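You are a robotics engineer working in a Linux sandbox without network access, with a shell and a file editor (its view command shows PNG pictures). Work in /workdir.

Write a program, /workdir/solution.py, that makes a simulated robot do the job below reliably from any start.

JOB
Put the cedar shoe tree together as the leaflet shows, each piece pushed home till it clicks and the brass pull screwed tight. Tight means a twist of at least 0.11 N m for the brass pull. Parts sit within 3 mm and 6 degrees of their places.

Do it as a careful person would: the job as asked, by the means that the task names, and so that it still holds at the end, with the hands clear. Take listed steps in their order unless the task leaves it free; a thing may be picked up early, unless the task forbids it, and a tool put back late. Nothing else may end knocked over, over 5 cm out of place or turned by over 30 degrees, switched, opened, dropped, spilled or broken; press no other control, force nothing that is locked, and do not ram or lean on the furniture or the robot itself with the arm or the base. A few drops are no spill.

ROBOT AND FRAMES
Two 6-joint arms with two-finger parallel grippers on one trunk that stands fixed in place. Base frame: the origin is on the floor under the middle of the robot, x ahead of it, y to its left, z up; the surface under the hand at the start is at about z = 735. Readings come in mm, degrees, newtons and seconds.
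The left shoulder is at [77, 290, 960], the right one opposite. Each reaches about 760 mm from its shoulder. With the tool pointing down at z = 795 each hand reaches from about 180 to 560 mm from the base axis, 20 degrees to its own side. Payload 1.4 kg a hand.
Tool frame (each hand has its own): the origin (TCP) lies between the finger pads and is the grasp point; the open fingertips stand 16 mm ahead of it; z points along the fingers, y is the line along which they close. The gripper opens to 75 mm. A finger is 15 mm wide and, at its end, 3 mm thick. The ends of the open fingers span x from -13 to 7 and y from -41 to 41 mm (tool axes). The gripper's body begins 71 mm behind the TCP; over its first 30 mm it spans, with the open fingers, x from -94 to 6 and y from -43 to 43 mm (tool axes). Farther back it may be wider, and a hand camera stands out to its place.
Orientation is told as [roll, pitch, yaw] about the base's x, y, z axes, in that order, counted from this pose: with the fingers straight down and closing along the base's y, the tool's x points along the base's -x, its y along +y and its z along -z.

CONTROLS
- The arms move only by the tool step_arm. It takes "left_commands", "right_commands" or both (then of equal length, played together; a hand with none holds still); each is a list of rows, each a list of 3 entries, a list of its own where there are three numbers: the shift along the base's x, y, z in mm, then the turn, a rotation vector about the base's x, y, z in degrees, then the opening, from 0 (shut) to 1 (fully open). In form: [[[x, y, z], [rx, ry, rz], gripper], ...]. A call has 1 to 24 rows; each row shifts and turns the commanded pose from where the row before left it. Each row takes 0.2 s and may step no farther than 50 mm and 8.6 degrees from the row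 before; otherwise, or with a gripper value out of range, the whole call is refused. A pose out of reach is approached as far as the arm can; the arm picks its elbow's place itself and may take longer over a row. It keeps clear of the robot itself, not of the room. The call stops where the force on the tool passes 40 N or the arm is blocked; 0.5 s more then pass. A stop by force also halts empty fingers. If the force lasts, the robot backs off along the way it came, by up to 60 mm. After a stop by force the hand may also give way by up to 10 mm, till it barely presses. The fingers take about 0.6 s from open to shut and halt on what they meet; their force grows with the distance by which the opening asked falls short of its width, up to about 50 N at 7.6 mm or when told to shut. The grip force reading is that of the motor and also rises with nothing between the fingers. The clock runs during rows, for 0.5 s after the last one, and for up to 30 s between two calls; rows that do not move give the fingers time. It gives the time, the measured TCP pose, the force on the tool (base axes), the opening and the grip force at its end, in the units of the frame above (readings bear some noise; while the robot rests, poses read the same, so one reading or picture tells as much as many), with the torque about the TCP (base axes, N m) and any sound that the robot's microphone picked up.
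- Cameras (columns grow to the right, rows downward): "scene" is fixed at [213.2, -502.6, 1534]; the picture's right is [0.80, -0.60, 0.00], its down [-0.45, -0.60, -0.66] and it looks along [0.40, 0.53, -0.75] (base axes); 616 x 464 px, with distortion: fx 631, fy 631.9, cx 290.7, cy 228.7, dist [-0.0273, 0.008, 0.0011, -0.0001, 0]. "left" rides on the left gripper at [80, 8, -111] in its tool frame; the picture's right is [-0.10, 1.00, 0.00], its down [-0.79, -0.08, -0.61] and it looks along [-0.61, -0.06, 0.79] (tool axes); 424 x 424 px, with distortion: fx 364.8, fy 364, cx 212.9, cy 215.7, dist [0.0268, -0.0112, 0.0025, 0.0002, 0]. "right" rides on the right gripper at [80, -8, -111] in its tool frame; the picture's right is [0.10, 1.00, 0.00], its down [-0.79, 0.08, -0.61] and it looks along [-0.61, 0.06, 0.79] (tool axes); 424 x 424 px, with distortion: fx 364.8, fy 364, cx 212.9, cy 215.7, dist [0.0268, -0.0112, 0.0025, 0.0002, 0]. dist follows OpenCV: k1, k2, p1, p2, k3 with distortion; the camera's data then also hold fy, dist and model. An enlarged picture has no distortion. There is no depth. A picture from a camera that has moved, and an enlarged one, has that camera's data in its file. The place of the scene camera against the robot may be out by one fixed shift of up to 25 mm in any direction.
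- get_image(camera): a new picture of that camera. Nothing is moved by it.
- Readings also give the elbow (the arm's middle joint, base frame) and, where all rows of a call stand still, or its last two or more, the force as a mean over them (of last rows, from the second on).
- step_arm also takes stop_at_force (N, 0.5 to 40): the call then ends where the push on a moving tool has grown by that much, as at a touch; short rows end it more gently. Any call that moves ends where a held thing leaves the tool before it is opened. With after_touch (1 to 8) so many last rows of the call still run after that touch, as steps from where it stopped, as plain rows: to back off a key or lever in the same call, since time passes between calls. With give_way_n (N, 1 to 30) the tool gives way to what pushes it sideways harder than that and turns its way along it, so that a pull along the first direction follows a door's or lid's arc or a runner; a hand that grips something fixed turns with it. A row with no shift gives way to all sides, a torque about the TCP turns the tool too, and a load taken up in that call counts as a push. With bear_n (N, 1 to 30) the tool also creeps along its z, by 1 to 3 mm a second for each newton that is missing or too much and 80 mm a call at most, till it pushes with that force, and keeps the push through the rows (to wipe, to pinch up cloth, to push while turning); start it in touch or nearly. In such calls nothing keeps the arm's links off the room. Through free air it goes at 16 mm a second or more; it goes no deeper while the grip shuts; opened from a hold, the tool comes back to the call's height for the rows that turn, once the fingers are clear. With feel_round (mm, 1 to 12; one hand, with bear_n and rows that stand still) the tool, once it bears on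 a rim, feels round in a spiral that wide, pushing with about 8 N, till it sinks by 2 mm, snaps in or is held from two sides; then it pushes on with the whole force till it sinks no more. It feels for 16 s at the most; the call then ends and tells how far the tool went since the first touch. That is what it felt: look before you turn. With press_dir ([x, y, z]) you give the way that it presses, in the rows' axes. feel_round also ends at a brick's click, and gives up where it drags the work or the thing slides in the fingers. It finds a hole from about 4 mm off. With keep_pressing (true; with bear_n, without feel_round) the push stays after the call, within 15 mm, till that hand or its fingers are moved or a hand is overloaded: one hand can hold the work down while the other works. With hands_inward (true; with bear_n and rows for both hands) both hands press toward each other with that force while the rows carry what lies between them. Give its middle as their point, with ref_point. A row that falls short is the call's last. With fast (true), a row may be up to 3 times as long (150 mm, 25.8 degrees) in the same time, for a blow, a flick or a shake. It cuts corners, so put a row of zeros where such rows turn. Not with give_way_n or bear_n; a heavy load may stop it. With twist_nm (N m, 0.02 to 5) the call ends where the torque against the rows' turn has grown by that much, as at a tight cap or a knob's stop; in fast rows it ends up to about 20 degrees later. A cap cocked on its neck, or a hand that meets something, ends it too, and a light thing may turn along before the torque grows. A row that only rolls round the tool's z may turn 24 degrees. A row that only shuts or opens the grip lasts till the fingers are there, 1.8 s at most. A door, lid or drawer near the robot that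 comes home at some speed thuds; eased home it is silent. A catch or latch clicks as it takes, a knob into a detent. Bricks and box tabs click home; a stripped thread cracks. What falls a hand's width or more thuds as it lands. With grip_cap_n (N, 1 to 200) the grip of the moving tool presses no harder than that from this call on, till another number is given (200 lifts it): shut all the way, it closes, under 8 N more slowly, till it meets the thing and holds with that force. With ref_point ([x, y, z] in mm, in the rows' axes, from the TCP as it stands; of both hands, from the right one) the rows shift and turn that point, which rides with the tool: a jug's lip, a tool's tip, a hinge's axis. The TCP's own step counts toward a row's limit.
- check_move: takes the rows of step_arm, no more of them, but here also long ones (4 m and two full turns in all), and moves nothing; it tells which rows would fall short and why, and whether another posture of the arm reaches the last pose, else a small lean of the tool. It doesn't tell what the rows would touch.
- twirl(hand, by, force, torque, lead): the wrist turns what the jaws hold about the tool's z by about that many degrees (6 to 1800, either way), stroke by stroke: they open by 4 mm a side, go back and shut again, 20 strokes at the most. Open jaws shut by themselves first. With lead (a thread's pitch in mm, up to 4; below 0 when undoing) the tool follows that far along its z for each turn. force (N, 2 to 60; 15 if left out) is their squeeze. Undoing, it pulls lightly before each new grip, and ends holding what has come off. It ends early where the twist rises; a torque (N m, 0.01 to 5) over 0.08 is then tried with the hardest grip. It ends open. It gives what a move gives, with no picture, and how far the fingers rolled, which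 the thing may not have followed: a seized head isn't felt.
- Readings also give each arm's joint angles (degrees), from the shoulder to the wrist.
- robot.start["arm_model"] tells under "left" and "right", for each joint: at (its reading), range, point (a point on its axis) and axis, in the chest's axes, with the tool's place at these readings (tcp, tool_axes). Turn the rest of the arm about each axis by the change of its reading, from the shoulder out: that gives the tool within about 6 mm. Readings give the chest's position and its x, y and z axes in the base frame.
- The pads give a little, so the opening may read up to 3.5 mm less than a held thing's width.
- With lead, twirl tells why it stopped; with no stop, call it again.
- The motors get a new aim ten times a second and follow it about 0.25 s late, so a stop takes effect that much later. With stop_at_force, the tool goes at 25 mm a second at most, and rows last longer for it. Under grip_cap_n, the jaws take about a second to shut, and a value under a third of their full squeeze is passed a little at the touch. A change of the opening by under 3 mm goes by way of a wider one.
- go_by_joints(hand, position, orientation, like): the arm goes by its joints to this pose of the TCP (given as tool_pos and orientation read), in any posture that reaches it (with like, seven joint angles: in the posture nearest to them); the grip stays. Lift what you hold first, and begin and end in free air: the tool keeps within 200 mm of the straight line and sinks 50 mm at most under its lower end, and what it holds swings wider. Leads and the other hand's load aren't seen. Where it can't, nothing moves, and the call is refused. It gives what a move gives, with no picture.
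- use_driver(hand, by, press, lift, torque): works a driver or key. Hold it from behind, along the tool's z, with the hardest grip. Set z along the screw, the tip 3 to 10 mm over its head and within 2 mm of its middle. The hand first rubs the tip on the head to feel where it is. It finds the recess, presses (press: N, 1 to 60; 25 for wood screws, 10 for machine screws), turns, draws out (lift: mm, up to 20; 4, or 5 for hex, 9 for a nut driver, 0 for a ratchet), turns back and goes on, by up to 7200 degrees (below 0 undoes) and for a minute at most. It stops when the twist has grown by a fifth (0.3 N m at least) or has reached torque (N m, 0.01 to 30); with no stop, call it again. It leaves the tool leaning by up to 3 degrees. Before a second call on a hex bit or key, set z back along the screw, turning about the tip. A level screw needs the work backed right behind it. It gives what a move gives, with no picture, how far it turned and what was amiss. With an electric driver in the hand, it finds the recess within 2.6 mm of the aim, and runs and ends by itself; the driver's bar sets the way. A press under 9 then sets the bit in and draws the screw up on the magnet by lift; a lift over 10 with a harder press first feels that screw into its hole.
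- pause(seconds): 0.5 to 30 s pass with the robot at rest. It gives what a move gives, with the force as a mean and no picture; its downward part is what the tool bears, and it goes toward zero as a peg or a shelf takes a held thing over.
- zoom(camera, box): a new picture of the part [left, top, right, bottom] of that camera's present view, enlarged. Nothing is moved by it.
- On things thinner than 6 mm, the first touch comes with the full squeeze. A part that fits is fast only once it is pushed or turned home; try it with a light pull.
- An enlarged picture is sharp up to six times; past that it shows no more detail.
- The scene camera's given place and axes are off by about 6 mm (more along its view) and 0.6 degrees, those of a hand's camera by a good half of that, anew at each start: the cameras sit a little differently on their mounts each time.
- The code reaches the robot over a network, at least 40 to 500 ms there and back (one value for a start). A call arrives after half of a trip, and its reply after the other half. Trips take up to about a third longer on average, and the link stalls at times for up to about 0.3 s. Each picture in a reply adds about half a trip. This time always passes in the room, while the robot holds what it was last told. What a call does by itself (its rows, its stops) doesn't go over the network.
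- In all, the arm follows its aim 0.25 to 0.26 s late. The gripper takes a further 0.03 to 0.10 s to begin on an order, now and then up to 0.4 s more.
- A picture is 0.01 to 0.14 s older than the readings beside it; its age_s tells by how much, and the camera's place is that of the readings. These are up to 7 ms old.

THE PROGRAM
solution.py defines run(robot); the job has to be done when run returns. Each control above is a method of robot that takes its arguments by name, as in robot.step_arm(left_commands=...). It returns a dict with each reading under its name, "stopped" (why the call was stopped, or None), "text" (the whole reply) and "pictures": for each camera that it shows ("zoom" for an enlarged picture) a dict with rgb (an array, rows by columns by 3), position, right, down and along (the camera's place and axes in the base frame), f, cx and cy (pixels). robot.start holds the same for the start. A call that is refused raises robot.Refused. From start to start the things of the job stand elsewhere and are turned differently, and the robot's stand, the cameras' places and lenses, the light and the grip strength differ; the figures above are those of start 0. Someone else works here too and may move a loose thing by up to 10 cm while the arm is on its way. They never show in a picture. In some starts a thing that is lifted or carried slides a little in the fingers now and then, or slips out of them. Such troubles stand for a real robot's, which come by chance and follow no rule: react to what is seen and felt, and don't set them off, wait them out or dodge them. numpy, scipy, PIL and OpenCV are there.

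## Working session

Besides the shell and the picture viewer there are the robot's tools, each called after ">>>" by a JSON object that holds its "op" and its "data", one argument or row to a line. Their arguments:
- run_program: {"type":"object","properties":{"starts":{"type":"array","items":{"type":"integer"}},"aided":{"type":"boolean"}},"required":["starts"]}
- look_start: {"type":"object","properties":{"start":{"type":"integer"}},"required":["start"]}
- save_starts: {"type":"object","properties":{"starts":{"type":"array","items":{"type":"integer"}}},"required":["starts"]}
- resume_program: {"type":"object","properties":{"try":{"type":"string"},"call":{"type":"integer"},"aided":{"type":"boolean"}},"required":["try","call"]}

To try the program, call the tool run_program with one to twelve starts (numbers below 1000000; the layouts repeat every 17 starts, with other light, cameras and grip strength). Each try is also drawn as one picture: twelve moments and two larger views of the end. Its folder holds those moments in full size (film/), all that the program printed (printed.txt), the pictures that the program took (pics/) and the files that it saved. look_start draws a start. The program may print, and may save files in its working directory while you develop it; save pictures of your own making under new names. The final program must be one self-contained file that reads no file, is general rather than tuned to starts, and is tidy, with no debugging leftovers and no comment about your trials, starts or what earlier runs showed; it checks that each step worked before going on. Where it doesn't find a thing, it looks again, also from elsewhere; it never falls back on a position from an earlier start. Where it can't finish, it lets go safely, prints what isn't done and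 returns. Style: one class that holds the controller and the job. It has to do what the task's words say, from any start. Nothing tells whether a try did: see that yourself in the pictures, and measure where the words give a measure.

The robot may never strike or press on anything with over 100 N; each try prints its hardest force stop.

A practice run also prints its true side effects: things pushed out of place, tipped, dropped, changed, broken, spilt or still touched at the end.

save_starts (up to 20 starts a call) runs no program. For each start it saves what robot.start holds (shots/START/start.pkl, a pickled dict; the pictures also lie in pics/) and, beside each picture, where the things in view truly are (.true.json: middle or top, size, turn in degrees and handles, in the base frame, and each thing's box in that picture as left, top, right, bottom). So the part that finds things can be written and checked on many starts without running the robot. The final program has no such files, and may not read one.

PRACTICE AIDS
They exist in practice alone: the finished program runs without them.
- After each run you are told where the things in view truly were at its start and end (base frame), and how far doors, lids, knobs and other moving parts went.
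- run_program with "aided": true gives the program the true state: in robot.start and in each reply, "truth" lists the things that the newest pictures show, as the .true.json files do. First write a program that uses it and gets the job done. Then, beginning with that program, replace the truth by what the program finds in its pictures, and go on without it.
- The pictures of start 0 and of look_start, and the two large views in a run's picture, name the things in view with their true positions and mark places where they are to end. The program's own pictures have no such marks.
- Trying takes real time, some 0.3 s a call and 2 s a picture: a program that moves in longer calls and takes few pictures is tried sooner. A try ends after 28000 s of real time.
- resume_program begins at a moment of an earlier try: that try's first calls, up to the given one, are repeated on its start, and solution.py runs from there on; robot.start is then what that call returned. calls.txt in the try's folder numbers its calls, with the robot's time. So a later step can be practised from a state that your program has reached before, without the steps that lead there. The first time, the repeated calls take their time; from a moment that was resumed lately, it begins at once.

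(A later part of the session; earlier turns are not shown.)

```bash
cd /workdir && cat src/05_job.py
```

```text
    # ---- Finding and handling parts

    def lookout(self, arm, spot, height=340.0):
        """A pose from which the arm's camera sees a spot on the table above the fingertips."""
        toward = np.subtract(spot, arm.points[0, :2])
        bearing = np.degrees(np.arctan2(toward[1], toward[0]))
        back = max(np.linalg.norm(toward) - 190, 60)
        lean = np.degrees(np.arctan2(back, height)) - 24
        over = frame((*spot, TABLE + height), (0, 0, bearing))
        return over @ frame((-back, 0, 0), (0, -lean, 0)) @ DOWN @ frame((-80, 0, 111))

    def park(self, arm):
        goal = hand_pose((285, np.sign(arm.points[0, 1]) * 390, TABLE + 190), 0, 5)
        if np.linalg.norm(stride(self.tool(arm), goal)) > 30:
            self.travel(arm, goal, height=170)

    def survey(self, wanted, strict=True):
        """Looks over the table, from one place after another, till these things are found."""
        lost = [thing.last for thing in wanted if thing.pose is None and thing.last is not None]
        for name, spot in [("left" if y > 0 else "right", (x, y)) for x, y in lost] + LOOKOUTS:
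            arm, other = self.arms if name == "left" else self.arms[::-1]
            found = all(thing.pose is not None for thing in wanted)
            if (found and arm.calibrated) or any(thing.holder is arm for thing in self.things):
                continue
            if abs(other.read[1, 3]) < 200:
                self.park(other)
            arm.opening = 1.0
            if self.reachable(arm, self.lookout(arm, spot), spare=-5.0):
                self.travel(arm, self.lookout(arm, spot), height=170)
                self.look(arm, *wanted)
        for thing in wanted:
            if strict and thing.pose is None:
                # It may lean on something, so that its outline fits less well.
                thing.lenience = min(thing.lenience + 0.1, 0.2)
                raise Trouble(f"the {thing.name} is not to be found")

    def plan_grasp(self, arm, thing, grip, lying=None):
        """The reachable grasp nearest to the wanted one, or None: a turn of the thing's frame,
        the tool's pose in the thing's frame, and that pose squared up in the turned frame."""
        lying, points = self.where(thing) if lying is None else lying, self.obstacles(thing)
        options = [(abs(lean - grip.leans[0]) + 1.5 * abs(roll) + abs(yaw - grip.yaws[0])
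                    + abs(turn - grip.turns[0]) / 12, lean, roll, yaw, turn)
                   for lean, yaw, turn in product(grip.leans, grip.yaws, grip.turns)
                   for roll in range(-grip.roll, grip.roll + 1, 4)]
        floor, best = TABLE + 1 - (lying @ grip.base)[2, 3], None
        for cost, lean, roll, yaw, turn in sorted(options):
            if best and cost >= best.cost:
                break
            sunk = grip.width / 2 * abs(np.sin(np.radians(roll)))
            tip = (*grip.tip[:2], max(grip.tip[2], floor + sunk))
            turn, grasp = grip.base @ frame(turn=(0, 0, turn)), hand_pose(tip, yaw, lean, roll)
            if self.approachable(arm, lying @ turn @ grasp, points):
                cost += 0.7 * max(0.0, STRETCHED - self.posture(arm, lying @ turn @ grasp)[0][2])
                if not best or cost < best.cost:
                    best = Record(cost=cost, turn=turn, pose=turn @ grasp,
                                  square=hand_pose(tip, grip.yaws[0], lean))
        return best

    def approachable(self, arm, pose, points, spare=0.0):
        return all(self.reachable(arm, end, points, spare) for end in (pose, pose @ frame(HOVER)))

    def close_in(self, arm, thing, grip):
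        """Finds a thing and brings the open fingers round it, following it if it is moved."""
        vertical = self.where(thing)[2, :3]
        for count in range(5):
            if thing.pose is None:
                self.survey([thing])
            if self.where(thing)[2, :3] @ vertical < 0.85:
                raise Trouble(f"the {thing.name} does not lie as it did")
            other = self.left if arm is self.right else self.right
            if not any(part.holder is other for part in self.things):
                self.park(other)
            grasp, planned = self.plan_grasp(arm, thing, grip), self.where(thing)
            if grasp is None:
                if not count:
                    self.forget(thing)
                raise Trouble(f"the {thing.name} is out of reach")
            arm.opening = 1.0
            for back in HOVER, (0, 0, -grip.clearance):
                self.travel(arm, self.where(thing) @ grasp.pose @ frame(back))
                if not self.look(arm, thing):
                    self.forget(thing)
                    break
                moved = twist(planned, self.where(thing))
                if (np.linalg.norm(moved[:3]) > 30 or np.linalg.norm(moved[3:]) > 10
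                        or not self.reachable(arm, self.where(thing) @ grasp.pose, spare=-3.0)):
                    break
            else:
                goal = self.where(thing) @ grasp.pose
                sides = finger_room(goal, self.obstacles(thing), grip)
                if self.cradled(thing):
                    sides[:] = grip.gap / 2
                goal = goal @ frame((0, (sides[0] - sides[1]) / 2, 0))
                arm.opening = sides.sum() / FULL_GAP
                self.move(arm, goal @ frame((0, 0, 5 - grip.clearance)))
                self.move(arm, goal, speed=15, corrections=2, may_touch=True)
                return grasp
        raise Trouble(f"the {thing.name} could not be kept in sight")

    def pick(self, arm, thing, grip=None):
        """Grips a thing and sees how it sits in the fingers."""
        grip = grip or thing.grip
        grasp = self.close_in(arm, thing, grip)
        lying = self.where(thing)
        thing.origin = lying @ grasp.turn
        self.set_gap(arm, 0, grip_cap_n=grip.force)
        miss = twist(thing.origin @ grasp.square, self.tool(arm))
        # The fingers square up a round thing; a block may stay as askew as it lay.
        skews = [0, 0] if thing.spin else [0, 0.5, 1]
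        if abs(arm.gap - grip.width) < 5:
            thing.holder, thing.width = arm, arm.gap
            for skew in skews:
                thing.pose = inverse(nudged(grasp.square, miss * [1, 0, 1, skew, 1, skew]))
                self.doubt(thing, 1.0, 1.5, afresh=True)
                if self.look(arm, thing):
                    return
            if thing.seen is None:
                return  # something hides it; it is looked at again once it has been lifted
        self.lay(thing, lying, 10.0, 10.0)
        self.withdraw(arm, grip.gap)
        raise Trouble(f"the {thing.name} could not be gripped")

    def bring(self, thing, pose, **options):
        """Moves a held thing through free air, straight to a pose."""
        self.move(thing.holder, pose @ inverse(thing.pose), **options)

    def ease(self, thing, pose, speed):
        """Moves a held thing toward a pose, where it may touch something."""
        self.glide(thing.holder, pose @ inverse(thing.pose), speed=speed)

    def safe_level(self, thing, route):
        """The height at which a held thing and the hand pass over all along these poses."""
        bodies = [np.vstack([part.points for part in thing.pieces])]
        bodies += [apply(inverse(thing.pose), part.points) for part in self.hand]
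        points, level = self.obstacles(thing), TABLE
        for pose in paced(route[0], route[1:], 15):
            flat = inverse(frame(pose[:3, 3], (0, 0, heading(pose))))
            spots = apply(flat, points)[:, :2]
            for body in bodies:
                corners = apply(flat @ pose, body)
                low, high = corners.min(0), corners.max(0)
                under = ((spots > low[:2] - (10, 20)) & (spots < high[:2] + (10, 20))).all(1)
                level = max(level, points[under, 2].max(initial=TABLE - 13) + 25 - low[2])
        return level

    def carry(self, thing, pose):
        """Carries a held thing to above a pose, as low as the way allows and keeping to the
        robot's side of the table; then sees whether it has slid in the fingers."""
        start = self.where(thing)
        corner = between(start, pose, 0.5)
        if pose[0, 3] < start[0, 3]:
            corner[:2, 3] = pose[0, 3], start[1, 3]
        route = start, corner, pose
        level = max(self.safe_level(thing, route), start[2, 3], pose[2, 3] + 10)
        route = [shifted(stop, (0, 0, level - stop[2, 3])) @ inverse(thing.pose) for stop in route]
        self.move(thing.holder, *route, speed=18 if among(thing, self.tubes) else 30)
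        self.see(thing.holder, thing)

    def put_down(self, thing, pose):
        arm = thing.holder
        self.carry(thing, pose)
        self.bring(thing, shifted(pose, (0, 0, 10)), speed=20)
        self.see(arm, thing)
        self.ease(thing, shifted(pose, (0, 0, -2)), speed=5)
        self.lay(thing, self.where(thing))
        self.withdraw(arm, arm.gap + 16)
        self.see(arm, thing)

    def withdraw(self, arm, gap):
        """Opens the fingers, draws them back along their length and opens them wide."""
        self.set_gap(arm, gap, rows=2)
        self.move(arm, attainable(arm, self.tool(arm) @ frame((0, 0, -60)), arm.q), speed=15)
        arm.opening = 1.0
        self.move(arm, attainable(arm, self.tool(arm) @ frame((25, 0, -35)), arm.q))

    # ---- Room to work

    def obstacles(self, *apart_from):
        """Points on all that is known to stand on the table."""
        points = list(self.beds.values()) + [np.full((1, 3), 1e4)]
        for thing in self.things:
            if thing.pose is not None and not thing.holder and not among(thing, apart_from):
                points += [apply(thing.pose, filled(part)) for part in thing.pieces]
        return np.vstack(points)

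    def clutter(self):
        """Spots of the table that have never been seen bare, though nothing known is there."""
        spots = CELLS[self.surveyed & ~self.bare]
        return spots[KDTree(self.obstacles()[:, :2]).query(spots[:, :2])[0] > 16]

    def find_site(self, thing, areas, best, swings, suits):
        """The place nearest to the best x, y and heading that has these areas free and suits."""
        points, clutter, sites = self.obstacles(thing), self.clutter(), []
        for x, y, swing in product(range(256, NEAR, 8), range(-280, 181, 20), swings):
            site = on_table(x, y, best[2] + swing)
            free = room(site, areas, points).min()
            cost = 0.2 * abs(x - best[0]) + 0.06 * abs(y - best[1]) + 12 * abs(swing) / max(swings)
            if free > 10:
                cost += np.clip(40 - room(site, areas, clutter), 0, 40).sum() / 4
                sites.append((cost - min(free, 25), site))
        sites.sort(key=lambda entry: entry[0])
        return next((site for cost, site in sites if cost < sites[0][0] + 70 and suits(site)), None)

    def within_reach(self, works, points, spare, site):
        return all(self.reachable(getattr(self, name), site @ hand_pose(*pose), points, spare)
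                   for work in works for name, *pose in work.poses)

    def stage(self, part, work):
        """Moves the toe, if need be, to a place for this work; best to one for all that follows."""
        toe, points = self.where(self.toe), self.obstacles(self.toe, part)
        if (toe[0, 3] < NEAR and room(toe, work.areas, points).min() > 0
                and (room(toe, work.areas, self.clutter()) < 10).sum() < 6
                and self.within_reach([work], points, 0.0, toe)):
            return
        self.ready(self.right, self.toe)
        self.pick(self.right, self.toe)
        for works in [work, REAR_WORK], [work]:
            site = self.find_site(self.toe, [area for each in works for area in each.areas],
                                  (325, -80, -90), (0, -8, 8, -16, 16),
                                  partial(self.within_reach, works, points, 3.0))
            if site is not None:
                return self.put_down(self.toe, site)
        raise Trouble("there is no room to work")

    def relay(self, arm, taker, thing, grip, tilt):
        """Lays a thing down at this tilt where it can be taken further; False if out of reach."""
        grasp, points = self.plan_grasp(arm, thing, grip), self.obstacles(thing)
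        if not grasp:
            return False
        rest = rest_of(thing, thing.pose)
        laid = resting(thing.pieces, side=rest.side, tilt=tilt).pose
        after = rest_of(thing, on_table(0, 0, 0) @ laid)
        corners = apply(laid, thing.pieces[0].points)
        area = np.c_[corners.min(0) - 28, corners.max(0) + 28][:2].ravel()
        best = 400, 20, heading(thing.pose @ grasp.turn @ inverse(rest.pose))

        def suits(next_arm, spare, ways, site):
            lying = settled(thing, site @ laid)
            takes = (frame(turn=(0, 0, turn)) @ hand_pose(way.tip, way.yaws[0], way.leans[0])
                     for way in ways for turn in way.turns)
            return self.approachable(arm, site @ laid @ grasp.square, points, 2.0) and any(
                self.approachable(next_arm, lying @ take, points, spare) for take in takes)

        sequels = [(taker, 0.0, [thing.grip])]
        if after.tilt:
            sequels = [(arm, 5.0, [relay_grip(thing, after, *way) for way in TIPPING])]
        if after is not rest:
            sequels.append((arm, 5.0, [relay_grip(thing, after, *way) for way in SHIFTING]))
        elif not after.tilt:
            sequels.append((taker, -8.0, [thing.grip]))  # a skewed grip makes up for this much
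        for sequel in sequels:
            site = self.find_site(thing, [area], best, range(-120, 121, 30),
                                  partial(suits, *sequel))
            if site is not None:
                self.pick(arm, thing, grip)
                self.put_down(thing, site @ laid)
                return True
        return False

    def ready(self, taker, thing):
        """Sees to it that a thing stands where this arm can take it."""
        for _ in range(6):
            rest = rest_of(thing, thing.pose)
            if not rest.tilt and self.plan_grasp(taker, thing, thing.grip):
                return
            ways = [(relay_grip(thing, rest, *way), rest.tilt - TIPPED_BY)
                    for way in TIPPING if rest.tilt]
            ways += [(relay_grip(thing, rest, *way), rest.tilt) for way in SHIFTING]
            if among(thing, (self.toe, self.wing)):
                ways = [(backhand(thing.grip), 0)]  # their sides taper above the foot
            ways += [] if rest.tilt else [(thing.grip, 0)]
            if not any(self.relay(arm, taker, thing, *way)
                       for way in ways for arm in self.arms[::-1]):
                break
        self.forget(thing)
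        raise Trouble(f"the {thing.name} cannot be stood up within reach")
```

```bash
cd /workdir && cat src/06_steps.py
```

```text
    # ---- The job

    def misfit(self, thing, seat):
        """How far a thing is from its seat in the toe's frame."""
        return twist(self.where(self.toe) @ frame(seat), self.where(thing))

    def seat_pose(self, seat, offset=(0, 0, 0)):
        return self.where(self.toe) @ frame(np.add(seat, offset))

    def attach(self, thing, seat):
        """Notes that a thing has become part of the toe."""
        self.toe.pieces = self.toe.pieces + [placed(part, frame(seat)) for part in thing.pieces]
        self.things = [other for other in self.things if other is not thing]

    def wing_on_pins(self, out):
        miss = self.misfit(self.wing, WING_SEAT)
        return abs(miss[0]) < 3 and -out < miss[1] < 3 and abs(miss[5]) < 5

    def roll_wing(self):
        """Rolls the toppled wing onto its foot, with a fingertip on its upper edge."""
        wing = self.wing
        grip, track = rolling_grip(rest_of(wing, wing.pose))
        arm = self.right if self.plan_grasp(self.right, wing, grip) else self.left
        grasp = self.close_in(arm, wing, grip)
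        goals = [wing.pose @ frame(shift) @ grasp.pose for shift in track]
        self.glide(arm, goals[0], speed=3)
        poses = goals[:1] + paced(goals[0], goals[1:], 2.5)
        loads = [(np.array([0, 0, -2.0]), apply(pose, (0, 0, 16))) for pose in poses]
        self.drive(arm, self.commands(arm, poses, loads))
        self.forget(wing)
        self.withdraw(arm, grip.gap)
        self.survey([wing])
        if toppled(wing):
            raise Trouble("the side wing has not come to stand")

    def offer_wing(self, ahead):
        """Stands the wing just before the tips of its pins, aiming so far ahead of them."""
        arm, toe, wing = self.right, self.toe, self.wing
        seat = np.add(WING_SEAT, (ahead, 0, 0))
        self.ready(arm, wing)
        self.pick(arm, wing)
        self.carry(wing, self.seat_pose(seat, (0, -28, 0)))
        for offset in (0, -25, 12), (0, -16.5, 2.5):
            before = self.where(toe)
            self.bring(wing, self.seat_pose(seat, offset), speed=12, corrections=2)
            self.see(arm, wing, dimly=[toe])
            if np.linalg.norm(twist(before, self.where(toe))) > 15:
                raise Trouble("the toe block has been moved")
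        self.bring(wing, self.seat_pose(seat, (0, -16.5, 1.5)), speed=8, corrections=3)
        self.ease(wing, self.seat_pose(seat, (0, -16.5, -1)), speed=8)
        self.lay(wing, self.where(wing))
        self.set_gap(arm, arm.gap + 6, rows=3)
        self.move(arm, shifted(self.tool(arm), (0, 0, 55)), speed=12)
        self.inspect_wing()

    def inspect_wing(self):
        """Looks at toe and wing from above, where both show in full."""
        self.doubt(self.toe, 2.0, 2.0)
        self.doubt(self.wing, 2.0, 2.0)
        self.right.opening = 1.0
        self.move(self.right, self.where(self.toe) @ hand_pose((55, -15, 87), 180, 20))
        self.see(self.right, self.toe, self.wing)

    def slide_wing(self):
        """Slides the wing onto its pins with the side of the shut fingers, steering it."""
        arm, x = self.right, 42.0
        arm.opening = 0.0

        def beside(y, z):
            return self.where(self.toe) @ hand_pose((x, y, z), 180, 20)

        self.move(arm, beside(-66, 55), beside(-66, 5), speed=12, corrections=1)
        for y in -51, -45, -42:
            x -= np.clip(2 * self.misfit(self.wing, WING_SEAT)[0], -5, 5)
            self.glide(arm, beside(y, 5), speed=2)
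            finger = apply(inverse(self.where(self.wing)) @ self.tool(arm), (0, 0, 16))[1]
            self.wing.pose = self.wing.pose @ frame((0, max(0.0, finger + 45), 0))
            self.doubt(self.wing, 3.0, 2.0)
            self.doubt(self.toe, 2.0, 2.0)
            self.look(arm, self.wing, self.toe)
            if self.wing_on_pins(3):
                break
        self.move(arm, beside(-54, 5), beside(-54, 60), speed=15)
        self.inspect_wing()

    def squeeze_wing(self):
        """Squeezes toe and wing together, as far forward as the fingers go round them."""
        arm = self.right
        self.close_in(arm, self.toe, PAIR_GRIP)
        start, forward_axis = self.tool(arm), self.where(self.toe)[:3, 0]
        for ahead, force in (4, 15), (4, 40), (7, 40), (9, 60):
            if self.clicks == self.fitted:
                self.set_gap(arm, FULL_GAP)
                self.glide(arm, shifted(start, forward_axis * ahead), speed=3)
                self.set_gap(arm, 0, rows=3, grip_cap_n=force)
        self.withdraw(arm, FULL_GAP)
        self.inspect_wing()

    def fit_wing(self):
        if toppled(self.wing):
            self.roll_wing()
        if not self.wing_on_pins(7):
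            self.stage(self.wing, WING_WORK)
            self.offer_wing(self.wing_aim)
            self.wing_aim -= 0.5 * np.clip(self.misfit(self.wing, WING_SEAT)[0], -3, 3)
            if not self.wing_on_pins(24):
                raise Trouble("the side wing does not face its pins")
            self.slide_wing()
            if not self.wing_on_pins(7):
                raise Trouble("the side wing does not go onto its pins")
        self.squeeze_wing()
        if not (self.clicks > self.fitted and self.wing_on_pins(3)):
            raise Trouble("the side wing does not click")
        self.attach(self.wing, WING_SEAT)
        self.toe.grip = PAIR_GRIP

    def steady(self, grip):
        """Sets the right hand's fingertips on the toe and holds it down on the table."""
        before = self.where(self.toe)
        self.close_in(self.right, self.toe, grip)
        if np.linalg.norm(twist(before, self.where(self.toe))) > 30:
            raise Trouble("the toe block has been moved")
        self.bear_down(8.0)
        self.check_hold()

    def check_hold(self):
        if apply(self.tool(self.right), (0, 0, 16))[2] < TABLE + 13:
            self.doubt(self.toe, 8.0, 8.0)
            raise Trouble("the right hand has slid off the toe block")

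    def bear_down(self, drop=0.0):
        """Presses on the toe with the right hand; any stop of either arm ends this."""
        arm, goal = self.right, shifted(self.tool(self.right), (0, 0, -drop))
        loads = [(self.where(self.toe)[:3, :3] @ [-0.12, 0, -1] * force, apply(goal, (0, 0, 12)))
                 for force in (0, 1, 4, 8, 13, 13, 13)]
        self.drive(arm, self.commands(arm, [goal] * len(loads), loads))
        self.doubt(self.toe, 1.5, 1.0)

    def let_toe_go(self):
        self.move(self.right, shifted(self.tool(self.right), (0, 0, 45)), speed=15)
        self.doubt(self.toe, 1.5, 1.0)
        self.park(self.right)

    def thrust(self, thing, seat, ahead, force):
        """Moves a held thing on along its line and pushes. Gives how far it has yet to go."""
        arm = thing.holder
        goal = self.seat_pose(seat, (self.misfit(thing, seat)[0] + ahead, 0, 0.3))
        load = goal[:3, 0] * force, apply(goal, thing.middle * [0, 1, 1])
        aim = self.commands(arm, [goal @ inverse(thing.pose)], [load])[-1]
        if self.drive(arm, [between(arm.command, aim, 0.5)] + [aim] * 3):
            self.bear_down()
        return -self.misfit(thing, seat)[0]

    def push_home(self, thing, seat):
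        """Pushes harder wherever the thing sticks. True once it has clicked in its seat."""
        force, clicks, short = 0.0, self.clicks, -self.misfit(thing, seat)[0]
        while self.clicks == clicks and short > -8 and force < (5 if short > 12 else 9.5):
            before, short = short, self.thrust(thing, seat, 4.0, force)
            if self.clicks == clicks and before - short < 1.5:
                force += 1.5
        if self.clicks > clicks:
            short = self.thrust(thing, seat, 0.0, min(force + 3, 8))
        self.thrust(thing, seat, 0.0, 0.0)
        return self.clicks > clicks and short < 8

    def fit_from_behind(self, thing, seat):
        """Pushes a tube or the heel home while the other hand holds the toe."""
        arm, toe, ready = self.left, self.toe, (-SOCKET - 45, 0, 0)
        self.stage(thing, REAR_WORK)
        self.ready(arm, thing)
        self.pick(arm, thing)
        if thing is not self.heel:
            # A tube hides the toe from behind, so the toe is first seen from above.
            self.carry(thing, self.seat_pose(seat, (20, 0, 70 - seat[2])))
            self.see(arm, toe)
        self.carry(thing, self.seat_pose(seat, ready))
        self.steady(STEADY_GRIP)
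        for across, up in SEARCH[:1] + SEARCH[:9]:
            aim = np.add(seat, (0, across, up))
            self.bring(thing, self.seat_pose(aim, (-SOCKET - 28, 0, 1)), speed=15, corrections=1)
            self.see(arm, thing, dimly=[toe])
            self.bring(thing, self.seat_pose(aim, (-SOCKET - 6, 0, 0.5)), speed=12, corrections=2)
            self.see(arm, thing)
            if self.push_home(thing, aim):
                self.attach(thing, seat)
                toe.holes = toe.holes[1:]
                self.withdraw(arm, arm.gap + 16)
                self.let_toe_go()
                return
            self.ease(thing, self.seat_pose(aim, (-SOCKET - 10, 0, 0.5)), speed=4)
            self.doubt(toe, 3.0, 2.0)
        raise Trouble(f"the {thing.name} does not go home")

    def over_stud(self, height, yaw):
        """A pose on the stud's axis, this high above the heel."""
        return frame(self.seat_pose(PULL_SEAT, (0, 0, height))[:3, 3], (0, 0, yaw))

    def pull_height(self):
        """Sees how high the pull, standing free on the stud, is above the heel."""
        arm, pull = self.left, self.pull
        pull.holder, pull.pose = None, self.over_stud(3, 0)
        self.doubt(pull, 3.0, 0.0, afresh=True)
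        self.doubt(self.toe, 1.0, 1.0)
        self.see(arm, self.toe, pull)
        middle = apply(pull.pose, pull.middle)
        ray = middle - self.camera(Record(arm=arm))[:3, 3]
        off_axis = middle[:2] - self.over_stud(0, 0)[:2, 3]
        if np.linalg.norm(off_axis) > 10 or not aloft(pull.pose):
            raise Trouble("the brass pull is not on its stud")
        height = pull.pose[2, 3] - self.over_stud(0, 0)[2, 3]
        return height - ray[2] * (off_axis @ ray[:2]) / (ray[:2] @ ray[:2])

    def on_stud(self, yaws):
        """Sees from two sides whether the pull stands on its stud, or on the heel beside it."""
        self.doubt(self.pull, 6.0, 0.0)
        self.park(self.right)
        self.left.opening = 1.0
        for yaw in min(yaws), max(yaws):
            self.travel(self.left, self.over_stud(50, yaw) @ hand_pose((10, 0, 0), 0))
            self.see(self.left, self.toe, self.pull)
        return np.hypot(*self.misfit(self.pull, PULL_SEAT)[:2]) < 6

    def swing(self, first, last, height, press=0.0, **options):
        """Turns the left hand about the stud, its fingertips this high above the heel."""
        arm = self.left
        yaws = np.linspace(first, last, 2 + int(abs(last - first) / 8))[1:]
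        poses = [self.over_stud(height, yaw) @ hand_pose((0, 0, 0), 0) for yaw in yaws]
        loads = [(np.array([0, 0, -press * (2 < count < len(poses))]), pose[:3, 3])
                 for count, pose in enumerate(poses, 1)]
        path = self.commands(arm, poses, loads)
        stopped = self.drive(arm, path + path[-1:] * 2, **options)
        if stopped:
            self.bear_down()
        return stopped

    def start_pull(self, first, last):
        """Sets the pull on the stud and gives it its first turn."""
        arm, pull = self.left, self.pull
        self.pick(arm, pull, PERCH_GRIP if aloft(pull.pose) else SCREW_GRIP)
        self.carry(pull, self.over_stud(12, first))
        self.steady(LASTING_GRIP)
        self.bring(pull, self.over_stud(26, first), speed=10, corrections=1)
        self.see(arm, pull, self.toe)
        for across, along in SEARCH:
            aim = frame((along, across, 0))
            self.bring(pull, self.over_stud(17, first) @ aim, speed=10, corrections=1)
            self.see(arm, pull, self.toe)
            self.bring(pull, self.over_stud(14.5, first) @ aim, speed=5, corrections=3)
            self.ease(pull, self.over_stud(3, first) @ aim, speed=2)
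            self.see(arm, pull, self.toe)
            miss = self.misfit(pull, PULL_SEAT)
            if miss[2] < 9 and np.hypot(*miss[:2]) < 6:
                tips = apply(self.tool(arm), (0, 0, 16))[2] - self.over_stud(0, 0)[2, 3]
                self.swing(first, last, tips, press=2.0)
                return
            self.ease(pull, shifted(self.where(pull), (0, 0, 17 - miss[2])), speed=5)
        raise Trouble("the brass pull does not go onto its stud")

    def tighten(self, first):
        """Turns the pull on in small steps. True once the twist shows that it is tight."""
        arm, twists = self.left, [0.0]
        for yaw in np.arange(first, first - 45, -3.0):
            self.swing(yaw, yaw - 3, 9)
            self.check_hold()
            twists.append(arm.twist)
            if min(twists[-2:]) > TIGHT:
                return True
        return np.mean(twists[-4:]) > 0.8 * TIGHT

    def screw_pull(self, first, last):
        """Turns the pull down, stroke by stroke, till it is tight."""
        arm, seated = self.left, False
        for _ in range(45):
            self.set_gap(arm, 35)
            self.swing(heading(self.tool(arm) @ DOWN), first, 9)
            self.check_hold()
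            press = 1.5 * (self.pull_height() > 4)
            self.move(arm, self.over_stud(9, first) @ hand_pose((0, 0, 0), 0), may_touch=True)
            self.set_gap(arm, 0, grip_cap_n=45 if seated else 20)
            if seated and self.tighten(first):
                return
            seated = not seated and self.swing(first, last, 9, press, twist_nm=0.1)
        raise Trouble("the brass pull does not come tight")

    def fit_pull(self):
        arm, pull = self.left, self.pull
        if not aloft(pull.pose):
            self.stage(pull, REAR_WORK)
            self.ready(arm, pull)
        upright = hand_pose((0, 0, 0), 0)
        yaws = [yaw for yaw in range(-120, 51, 10)
                if self.reachable(arm, self.over_stud(9, yaw) @ upright, spare=-3.0)]
        if len(yaws) < 5:
            raise Trouble("the stud is out of reach")
        if aloft(pull.pose) and self.on_stud(yaws):
            self.steady(LASTING_GRIP)
            self.set_gap(arm, 46)
            self.travel(arm, self.over_stud(45, max(yaws)) @ upright)
            self.pull_height()
            self.move(arm, self.over_stud(9, max(yaws)) @ upright, speed=15, may_touch=True)
        else:
            self.start_pull(max(yaws), min(yaws))
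        self.screw_pull(max(yaws), min(yaws))
        self.withdraw(arm, 40)
        if self.pull_height() > 3:
            raise Trouble("the brass pull is tight but not down")
        self.attach(pull, PULL_SEAT)
        self.let_toe_go()

    # ---- Mishaps, and the job as a whole

    def free_hand(self, arm):
        """Puts what a hand holds back where it was, unless it stands on the table already, and
        takes the hand out of the way."""
        for thing in [thing for thing in self.things if thing.holder is arm]:
            with suppress(Trouble):
                self.settle(arm)
                self.see(arm, thing)
                if lowest(thing.pieces, self.where(thing)) > TABLE + 4:
                    self.put_down(thing, thing.origin)
            if thing.holder:
                depth = max(lowest(thing.pieces, self.where(thing)) - TABLE, 0.0)
                self.forget(thing)
                self.drive(arm, [shifted(arm.command, (0, 0, -depth))], stop_at_force=12)
        if self.tool(arm)[2, 3] < TABLE + 85 or not arm.opening:
            self.withdraw(arm, arm.gap + 14)
        self.park(arm)

    def recover(self):
        """Frees both hands after a mishap; what was not seen has to be found anew."""
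        for arm in self.arms[::-1]:
            for _ in range(2):
                try:
                    self.free_hand(arm)
                    break
                except Trouble as trouble:
                    print(f"Trouble with the {arm.name} hand: {trouble}.")
            joints = arm.slot + np.arange(6)
            self.cov[joints, joints] += 0.25
        for thing in self.things:
            if thing.seen is False:
                self.forget(thing)

    def attempt(self, part, step):
        """Tries a step till its part is fitted."""
        self.fitted = self.clicks
        for _ in range(8):
            try:
                self.survey([self.toe, part])
                step()
            except Trouble as trouble:
                print(f"Trouble with the {part.name}: {trouble}.")
                self.recover()
            if not among(part, self.things):
                return True
        return False

    def run(self):
        steps = [(self.wing, self.fit_wing)]
        steps += [(tube, partial(self.fit_from_behind, tube, seat))
                  for tube, seat in zip(self.tubes, TUBE_SEATS)]
        steps += [(self.heel, partial(self.fit_from_behind, self.heel, HEEL_SEAT)),
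                  (self.pull, self.fit_pull)]
        self.survey(self.things, strict=False)
        while steps and self.attempt(*steps[0]):
            steps.pop(0)
        self.recover()
        if steps:
            print("Not fitted:", ", ".join(part.name for part, _ in steps) + ".")
        else:
            print("The shoe tree is put together.")


def run(robot):
    ShoeTreeJob(robot).run()
```

```bash
cd /workdir && cat src/03_core.py
```

```text
class ShoeTreeJob:
    """The controller (sensing, seeing, moving) and the steps of the job."""

    def __init__(self, robot):
        self.robot = robot
        self.left, self.right = self.arms = [self.make_arm("left", 0), self.make_arm("right", 12)]
        along_x = frame(turn=(0, 90, 0))
        tube = [turned([(-53.5, 2.8), (-51.3, 4.5), (51.3, 4.5), (53.5, 2.8)], along_x)]
        pull = [turned([(12, 7.7), (16, 12.3), (24.3, 12.3), (27.3, 8.5), (28.7, 3)]),
                turned([(0, 7.7), (12, 7.7)])]
        stud = turned([(50, 3), (60.5, 3), (62, 1.8)], frame((-22, 0, 0)))
        self.hand = [piece([[x, y, z] for x, z in corners for y in (-half, half)], "dark")
                     for half, corners in HAND]
        self.things = []
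        self.toe = self.make_thing("toe block", [carved(TOE_CORNERS)], TOE_GRIP)
        self.toe.holes = [turned([(-0.2, 4.8), (0, 4.8)], frame((0, y, z + 0.6)) @ along_x, "hole")
                          for _, y, z in TUBE_SEATS]
        self.wing = self.make_thing("side wing", [carved(WING_CORNERS)], WING_GRIP, WING_RESTS)
        self.heel = self.make_thing("heel block", [carved(HEEL_CORNERS), stud], HEEL_GRIP,
                                    HEEL_RESTS)
        self.tubes = [self.make_thing(name, tube, TUBE_GRIP, TUBE_RESTS, spin=3)
                      for name in ("first tube", "second tube")]
        self.pull = self.make_thing("brass pull", pull, SCREW_GRIP, PULL_RESTS, spin=5)
        self.beds, self.surveyed, self.bare = {}, *np.zeros((2, len(CELLS)), bool)
        arm_spread = [1.5, 2, 2, 2.5, 2.5, 2.5, 4, 3, 5, 0.3, 0.3, 0.3]
        self.cov = np.diag(np.r_[arm_spread, arm_spread, np.zeros(6 * len(self.things))] ** 2)
        self.clicks = self.fitted = 0
        self.wing_aim = 0.8
        self.sense(robot.start)
        for arm in self.arms:
            arm.command, arm.opening = arm.read, min(1.0, arm.gap / FULL_GAP)
            arm.camera = inverse(arm.read) @ camera_pose(robot.start["pictures"][arm.name])

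    def make_arm(self, name, slot):
        start = self.robot.start
        model = start["arm_model"][name]
        chest = np.eye(4)
        chest[:3, :3], chest[:3, 3] = np.transpose(start["chest axes"]), start["chest position"]
        axes = np.array(model["axis"])[JOINTS] @ chest[:3, :3].T
        tool = Rotation.from_matrix(chest[:3, :3] @ np.transpose(model["tool_axes"]))
        return Record(name=name, slot=slot, zero=np.array(model["at"])[JOINTS],
                      limits=np.array(model["range"])[JOINTS],
                      axes=axes / np.linalg.norm(axes, axis=1)[:, None],
                      points=apply(chest, np.array(model["point"])[JOINTS]),
                      zero_pose=frame(apply(chest, model["tcp"]), tool.as_rotvec(degrees=True)),
                      offsets=np.zeros(6), mount=np.zeros(6), sag=np.zeros(6), way=np.zeros(6),
                      q=None, table_colour=None, calibrated=False, astray=False)

    def make_thing(self, name, pieces, grip, rests=({},), spin=None):
        """spin: the one of its six coordinates that its outline does not show."""
        thing = Record(name=name, pieces=pieces, grip=grip, spin=spin, holes=[], pose=None,
                       origin=None, last=None, holder=None, width=None, seen=None, lenience=0.0,
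                       rests=[resting(pieces, **rest) for rest in rests],
                       slot=24 + 6 * len(self.things), middle=pieces[0].points.mean(0))
        self.things.append(thing)
        return thing

    # ---- What is known: readings and the filter

    def sense(self, reply):
        """Takes in a reply's readings."""
        for arm in self.arms:
            turn = Rotation.from_euler("xyz", reply[arm.name + "_orientation"], degrees=True)
            pose = frame(reply[arm.name + "_tool_pos"], turn.as_rotvec(degrees=True)) @ DOWN
            self.note_pose(arm, pose, np.array(reply[arm.name + "_joint angles"])[JOINTS])
            arm.gap, arm.twist = reply[arm.name + "_finger_gap"], reply[arm.name + "_ft_torque"][2]
        self.clicks += "snap" in reply["text"] or "click" in reply["text"]
        return reply

    def note_pose(self, arm, pose, angles):
        """Notes a tool's pose as read. The joint offsets grow less sure as the arm moves."""
        q = joints_for(arm, pose, angles, -5.0)[0]
        if arm.q is not None:
            moved, index = np.abs(q - arm.q), arm.slot + np.arange(6)
            self.cov[index, index] += (0.002 * moved + 0.0008 * moved.mean()
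                                       + 0.01 * np.minimum(moved, 1.0))
        arm.read, arm.q = pose, q

    def tool(self, arm, change=None):
        """The true pose of an arm's tool."""
        extra = 0 if change is None else change[arm.slot:arm.slot + 6]
        return forward(arm, arm.q + arm.offsets + extra)[0]

    def where(self, thing, change=None):
        """The true pose of a thing in the base frame."""
        pose = thing.pose if change is None else nudged(thing.pose, change[thing.slot:][:6])
        return self.tool(thing.holder, change) @ pose if thing.holder else pose

    def camera(self, view, change=None):
        arm = view.arm
        mount = arm.mount + (0 if change is None else change[arm.slot + 6:arm.slot + 12])
        return self.tool(arm, change) @ shifted(arm.camera, mount[:3]) @ frame(turn=mount[3:])

    def seen_from(self, view, thing, change=None):
        """A thing's pose in the camera's frame; None stands for the camera's own gripper."""
        pose = self.where(thing, change) if thing else self.tool(view.arm, change)
        return inverse(self.camera(view, change)) @ pose

    def sensitivity(self, view, thing, change):
        """How that pose changes with the filter's state."""
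        slots = set(range(view.arm.slot, view.arm.slot + 12))
        if thing:
            slots |= set(range(thing.slot, thing.slot + 6))
            if thing.holder:
                slots |= set(range(thing.holder.slot, thing.holder.slot + 6))
        pose, jacobian = self.seen_from(view, thing, change), np.zeros((6, len(change)))
        for slot in slots:
            probe = change.copy()
            probe[slot] += 0.01
            jacobian[:, slot] = twist(pose, self.seen_from(view, thing, probe)) / 0.01
        return pose, jacobian

    def absorb(self, view, thing, fit):
        """Updates the filter with a fitted outline."""
        change = np.zeros(len(self.cov))
        for _ in range(3):
            pose, jacobian = self.sensitivity(view, thing, change)
            spread = jacobian @ self.cov @ jacobian.T + 0.12 ** 2 * np.eye(6)
            gain = self.cov @ jacobian.T @ np.linalg.inv(np.eye(6) + fit.weight @ spread)
            change = gain @ (fit.pull - fit.weight @ (twist(fit.pose, pose) - jacobian @ change))
        self.cov -= gain @ fit.weight @ jacobian @ self.cov
        self.cov = (self.cov + self.cov.T) / 2
        for arm in self.arms:
            arm.offsets = arm.offsets + change[arm.slot:arm.slot + 6]
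            arm.mount = arm.mount + change[arm.slot + 6:arm.slot + 12]
        for other in self.things:
            if other.pose is not None:
                other.pose = nudged(other.pose, change[other.slot:other.slot + 6])

    def doubt(self, thing, shift, turn, afresh=False):
        """Allows that a thing has moved: along the table, or between the fingers."""
        block = slice(thing.slot, thing.slot + 6)
        if afresh:
            self.cov[block, :] = self.cov[:, block] = 0
        if thing.holder:
            to_thing = np.kron(np.eye(2), thing.pose[:3, :3].T)
            to_thing[:3, 3:] = np.radians(np.cross(thing.pose[:3, :3].T, thing.pose[:3, 3])) * -1
            spread = to_thing * [shift, shift / 3, shift, turn / 2, turn, turn / 2]
        else:
            rise = min(shift, 3.0) * (aloft(thing.pose) or toppled(thing))
            rock = min(turn, 5.0) * toppled(thing)
            spread = np.kron(np.eye(2), thing.pose[:3, :3].T)
            spread *= [shift, shift, rise, rock, rock, turn]
        if thing.spin:
            spread[thing.spin] = 0
        self.cov[block, block] += spread @ spread.T

    def lay(self, thing, pose, shift=3.0, turn=3.0):
        """Notes that a thing lies on the table at about this pose."""
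        thing.holder, thing.pose = None, settled(thing, pose)
        self.doubt(thing, shift, turn, afresh=True)

    def forget(self, thing):
        """Notes that a thing has to be found anew, and where it was last."""
        if thing.pose is not None:
            thing.last = apply(self.where(thing), thing.middle)[:2]
        thing.holder = thing.pose = None

    # ---- Seeing

    def picture(self, arm):
        """A hand camera's view, taken once the arm has stopped swinging."""
        for _ in range(6):
            before, picture = arm.read, self.robot.get_image(camera=arm.name)["pictures"][arm.name]
            self.note_pose(arm, camera_pose(picture) @ inverse(arm.camera), arm.q)
            if np.linalg.norm(stride(before, arm.read)) < 2.2:
                break
        rgb = picture["rgb"].astype(np.float32)
        view = Record(arm=arm, size=np.array(rgb.shape[1::-1]),
                      focal=np.array([picture["f"], picture.get("fy", picture["f"])]),
                      centre=np.array([picture["cx"], picture["cy"]]))
        lens = np.c_[np.r_[np.diag(view.focal), [[0, 0]]], np.r_[view.centre, 1]]
        grid = cv2.initUndistortRectifyMap(lens, np.array(picture.get("dist", np.zeros(5))), None,
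                                           lens, rgb.shape[1::-1], cv2.CV_32FC1)
        rgb = cv2.remap(rgb, *grid, cv2.INTER_CUBIC, borderMode=cv2.BORDER_REPLICATE).clip(0)
        if arm.table_colour is None:
            arm.table_colour = np.median(rgb[20:170, 60:-60].reshape(-1, 3), axis=0) + 6
        colour_maps(view, rgb, arm.table_colour)
        view.grippers = {hand.name: gripper_pieces(hand.gap) for hand in self.arms}
        return view

    def solids(self, view, apart_from=None):
        """All known things and both grippers, as (piece, pose in the camera's frame)."""
        back, found = inverse(self.camera(view)), []
        for thing in self.things:
            if thing is not apart_from and thing.pose is not None:
                found += [(part, back @ self.where(thing)) for part in thing.pieces + thing.holes]
        for hand in self.arms:
            if hand is not apart_from:
                pose = back @ self.tool(hand)
                found += [(part, pose) for part in view.grippers[hand.name]]
        return found

    def measure(self, view, pieces, pose, reach, others):
        """Edge offsets (mm) along the visible outline, and how a change of pose moves them."""
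        rows, whole = [], 0
        for part in pieces:
            scale = max(apply(pose, part.points)[:, 2].mean(), 60) / view.focal[0]
            points, normals = outline(view, part, pose, max(2.0, 1.2 / scale))
            pixels = project(view, points)
            seam = 2.0 * (part.material == "wood")
            siblings = [solid(other, pose, 0.3 + seam * (other.material == "wood"))
                        for other in pieces if other is not part]
            keep = ~covered(points, part.material, siblings)
            whole += keep.sum()
            keep &= ((pixels > 5) & (pixels < view.size - 6)).all(1)
            keep[keep] = ~covered(points[keep], part.material, others)
            if not keep.any():
                continue
            points, normals, pixels = points[keep], normals[keep], pixels[keep]
            offsets, found = find_edges(view, pixels, normals, part.material,
                                        np.ceil(max(1.5, reach / scale)))
            refuted = (shows(view.outside[part.material] & ~view.murky, pixels - 2.5 * normals)
                       | shows(view.inside[part.material] & ~view.murky, pixels + 2.5 * normals))
            scales = points[:, 2] / view.focal[0]
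            outward = np.c_[normals, -(normals * points[:, :2]).sum(1) / points[:, 2]]
            outward = outward @ pose[:3, :3]
            lever = np.radians(np.cross(apply(inverse(pose), points), outward))
            sector = np.floor(np.arctan2(normals[:, 1], normals[:, 0]) * 4 / np.pi)
            rim = glancing_rim(part, points @ pose[:3, :3], outward)
            table = np.c_[outward, lever, scales, rim, offsets * scales + rim, found, sector]
            rows.append(table[found | refuted])
        rows = np.vstack(rows) if rows else np.zeros((0, 11))
        return rows[:, :8], rows[:, 8], rows[:, 9] > 0, rows[:, 10], whole

    def fit(self, view, thing, pieces, start, spread, reach):
        """Fits an outline from a guessed pose; quality is the share of it that lies on edges."""
        others = [solid(part, pose, MARGINS[part.material])
                  for part, pose in self.solids(view, thing or view.arm)]
        # Beside the pose, two biases are fitted: of all edges, and of the brass's mirroring rim.
        prior = np.diag(1 / np.r_[np.ones(6), 0.3, 0.05 if thing and thing.holder else 1.0] ** 2)
        prior[:6, :6] = np.linalg.inv(spread + 0.12 ** 2 * np.eye(6))
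        state, reaches = np.zeros(8), [reach]
        while reaches[-1] > 0.8:
            reaches.append(reaches[-1] * 0.75)
        for reach in reaches + reaches[-1:] * 2:
            pose = nudged(start, state[:6])
            slopes, offsets, found, sectors, whole = self.measure(view, pieces, pose, reach, others)
            if found.sum() < 8:
                return Record(quality=0.0, shown=len(found) / max(whole, 1), count=len(found))
            pixel, error = slopes[:, 6], offsets - slopes[:, 6:] @ state[6:]
            noise = np.hypot(np.hypot(0.25, 0.5 * pixel), 0.4 * reach)
            weights = found / noise ** 2 / (1 + (2 * error / noise) ** 2)
            normal = slopes.T @ (slopes * weights[:, None])
            state += np.linalg.solve(normal + prior, slopes.T @ (weights * error) - prior @ state)
        pull = slopes.T @ (weights * offsets)
        lump = normal[:6, 6:] @ np.linalg.inv(normal[6:, 6:] + prior[6:, 6:])
        close = found & (np.abs(error) < np.maximum(0.45, 0.8 * pixel) + 0.7 * slopes[:, 7])
        _, sector, crowd = np.unique(sectors, return_inverse=True, return_counts=True)
        quality = np.average(close, weights=1 / np.maximum(crowd[sector], 4))
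        strain = state @ prior @ state
        if among(thing, self.tubes) and not thing.holder:
            # Its outline hardly tells a tube on the rest from one on the table; the ground does.
            raised = np.sign(thing.pose[2, 3] - TABLE - 10)
            quality -= 2 * max(0.0, raised * (bare_beside(view, pose) - 0.55))
        return Record(pose=pose, weight=normal[:6, :6] - lump @ normal[6:, :6],
                      pull=pull[:6] - lump @ pull[6:], shown=len(found) / whole, count=len(found),
                      quality=quality - 0.01 * max(0.0, strain - 20), strain=strain)

    def expect(self, view, thing):
        """Where a thing should show in the camera's frame, and the covariance of that."""
        pose, jacobian = self.sensitivity(view, thing, np.zeros(len(self.cov)))
        return pose, jacobian @ self.cov @ jacobian.T

    def track(self, view, thing, pieces, needed=True):
        """Looks for pieces where they are expected. True: seen; False: gone; None: unclear."""
        before, best = self.cov, None
        for shift, turn, penalty in [(0.15, 0.15, 0.0), (4.0, 6.0, 0.06)][:1 + needed]:
            self.cov = before.copy()
            if thing:
                self.doubt(thing, shift, turn)
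            pose, spread = self.expect(view, thing)
            sigma = np.sqrt(np.abs(np.diag(spread)))
            reach = np.clip(2 * (sigma[:3].max() + 0.8 * sigma[3:].max()), 2.0, 10.0)
            fit = self.fit(view, thing, pieces, pose, spread, reach)
            fit.cov, fit.quality = self.cov, fit.quality - penalty
            fit.hidden = fit.count < (40 if not needed else 10 if fit.shown > 0.2 else 20)
            if not best or (fit.quality > best.quality and not fit.hidden):
                best = fit
            if best.hidden or best.quality > 0.92:
                break
        bar = 0.88 - thing.lenience if toppled(thing) else 0.6 if needed else 0.8
        if best.hidden or best.quality < bar:
            self.cov = before
            return None if best.hidden or best.quality > 0.5 else False
        self.cov = best.cov
        self.absorb(view, thing, best)
        return True

    def guesses(self, view, thing):
        """Poses on the table at which a thing's shape covers patches of its colour, best first."""
        material, camera = thing.pieces[0].material, self.camera(view)
        mask = cv2.morphologyEx(view.patch[material].astype(np.uint8), cv2.MORPH_CLOSE,
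                                np.ones((3, 3)))
        evidence = 2 * mask.astype(np.float32) - 1
        for part, pose in self.solids(view, thing):
            corners = apply(pose, part.points)
            if (corners[:, 2] > 12).all():
                hull = cv2.convexHull(project(view, corners).astype(np.int32))
                cv2.fillConvexPoly(evidence, hull, 0)
            elif part.material == "dark":
                evidence[view.murky] = 0

        def under(pixel, lying):
            """The thing, lying this way, where its outline shows round this pixel."""
            aim, centre = pixel, apply(lying, thing.middle)
            for _ in range(3):
                ray = camera[:3, :3] @ np.r_[(aim - view.centre) / view.focal, 1]
                spot = camera[:3, 3] + ray * (camera[2, 3] - centre[2]) / max(-ray[2], 0.1)
                pose = shifted(lying, spot - centre)
                corners = apply(inverse(camera) @ pose, thing.pieces[0].points)
                aim = aim + np.clip(pixel - project(view, corners).mean(0), -50, 50)
            return pose

        ways = [on_table(0, 0, yaw) @ rest.pose for rest in thing.rests for yaw in rest.yaws
                if not rest.tilt or thing.last is not None]
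        pad, found = 150, []
        padded = cv2.copyMakeBorder(evidence, pad, pad, pad, pad, cv2.BORDER_CONSTANT, value=0)
        _, _, boxes, middles = cv2.connectedComponentsWithStats((evidence > 0).astype(np.uint8))
        for (x, y, width, height, area), middle in zip(boxes[1:], middles[1:]):
            for lying in ways if area > 60 else []:
                pose = inverse(camera) @ under(middle, lying)
                shapes = [project(view, apply(pose, part.points)) - middle
                          for part in thing.pieces[:2] if part.material == material]
                half = int(np.abs(np.vstack(shapes)).max()) + 5
                if half > pad or pose[2, 3] > 2.1 * (camera[2, 3] - TABLE):
                    continue
                stamp = np.zeros((2 * half + 1, 2 * half + 1), np.float32)
                for shape in shapes:
                    hull = cv2.convexHull((8 * (shape + half)).astype(np.int32))
                    cv2.fillConvexPoly(stamp, hull, 1, shift=3)
                if area < 0.25 * stamp.sum():
                    continue
                rim = cv2.dilate(stamp, np.ones((7, 7))) - stamp
                window = padded[y + pad - half:y + height + pad + half,
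                                x + pad - half:x + width + pad + half]
                scores = cv2.matchTemplate(window, stamp / stamp.sum() - rim / rim.sum(),
                                           cv2.TM_CCORR)
                _, score, _, peak = cv2.minMaxLoc(scores)
                found.append((score, under(np.add(peak, (x, y)), lying)))
        found.sort(key=lambda guess: -guess[0])
        chosen = []
        for score, pose in found:
            gaps = [twist(pose @ frame(thing.middle), other @ frame(thing.middle))
                    for other in chosen]
            new = all(np.linalg.norm(gap[:3]) > 12 or np.linalg.norm(gap[3:]) > 21 for gap in gaps)
            if score > 0.8 and new and pose[0, 3] < FARTHEST and len(chosen) < 10:
                chosen.append(pose)
        if thing is self.pull and self.toe.pose is not None and not among(self.heel, self.things):
            around = [frame(turn=(0, 0, yaw))[:3, 0] * 10 for yaw in range(0, 360, 60)]
            chosen += [shifted(self.over_stud(0, 0), shift) for shift in [(0, 0, 3)] + around]
        return chosen

    def slips(self, thing):
        """Poses to which a held thing may have slid or swung round in the fingers."""
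        down = -self.tool(thing.holder)[2, :3] * [1, 0, 1]
        return [frame(down * drop, (0, swing, 0)) @ thing.pose
                for drop in (0, 10, -10, 20) for swing in (0, -15, 15, -30, 30)]

    def detect(self, view, thing):
        """Looks for a thing anywhere in this picture: on the table, or between the fingers."""
        known, before, fits = thing.pose, self.cov.copy(), []
        for pose in self.slips(thing) if thing.holder else self.guesses(view, thing):
            thing.pose = pose
            self.doubt(thing, 6.0, 8.0, afresh=True)
            fit = self.fit(view, thing, thing.pieces, *self.expect(view, thing), 5.0)
            enough = fit.count > 25 if thing.holder else fit.shown > 0.6 - 0.2 * aloft(pose)
            if enough and fit.quality > 0.75 - thing.lenience / 3:
                unusual = not thing.holder and rest_of(thing, pose) is not thing.rests[0]
                fit.guess, fit.score = pose, 100 * fit.quality - fit.strain - 8 * unusual
                fits.append(fit)
        thing.pose, self.cov = known, before
        if not fits:
            return False
        fits.sort(key=lambda fit: -fit.score)
        best = fits[0]
        if known is not None:
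            pose, spread = self.expect(view, thing)
            for fit in [fit for fit in fits if fit.quality > best.quality - 0.1]:
                gap = twist(pose, fit.pose)
                blend = np.eye(6) + (spread + np.eye(6)) @ fit.weight
                alike = thing.holder or abs(fit.guess[2, 3] - known[2, 3]) < 5
                if alike and gap @ fit.weight @ np.linalg.solve(blend, gap) < 25:
                    self.absorb(view, thing, fit)
                    return True
        if thing is self.pull and not thing.holder:
            # Any small brass thing looks somewhat like the pull.
            near = thing.last is not None and np.linalg.norm(best.guess[:2, 3] - thing.last) < 150
            hidden = best.shown < 0.9 - 1.5 * near * thing.lenience and not aloft(best.guess)
            distant = best.guess[2, 2] < 0.9 and best.pose[2, 3] > 520
            if hidden or distant or best.quality < 0.88 - near * thing.lenience:
                return False
        thing.pose = best.guess
        self.doubt(thing, 8.0 if thing.holder else 50.0, 15.0, afresh=True)
        self.absorb(view, thing, best)
        return True
```

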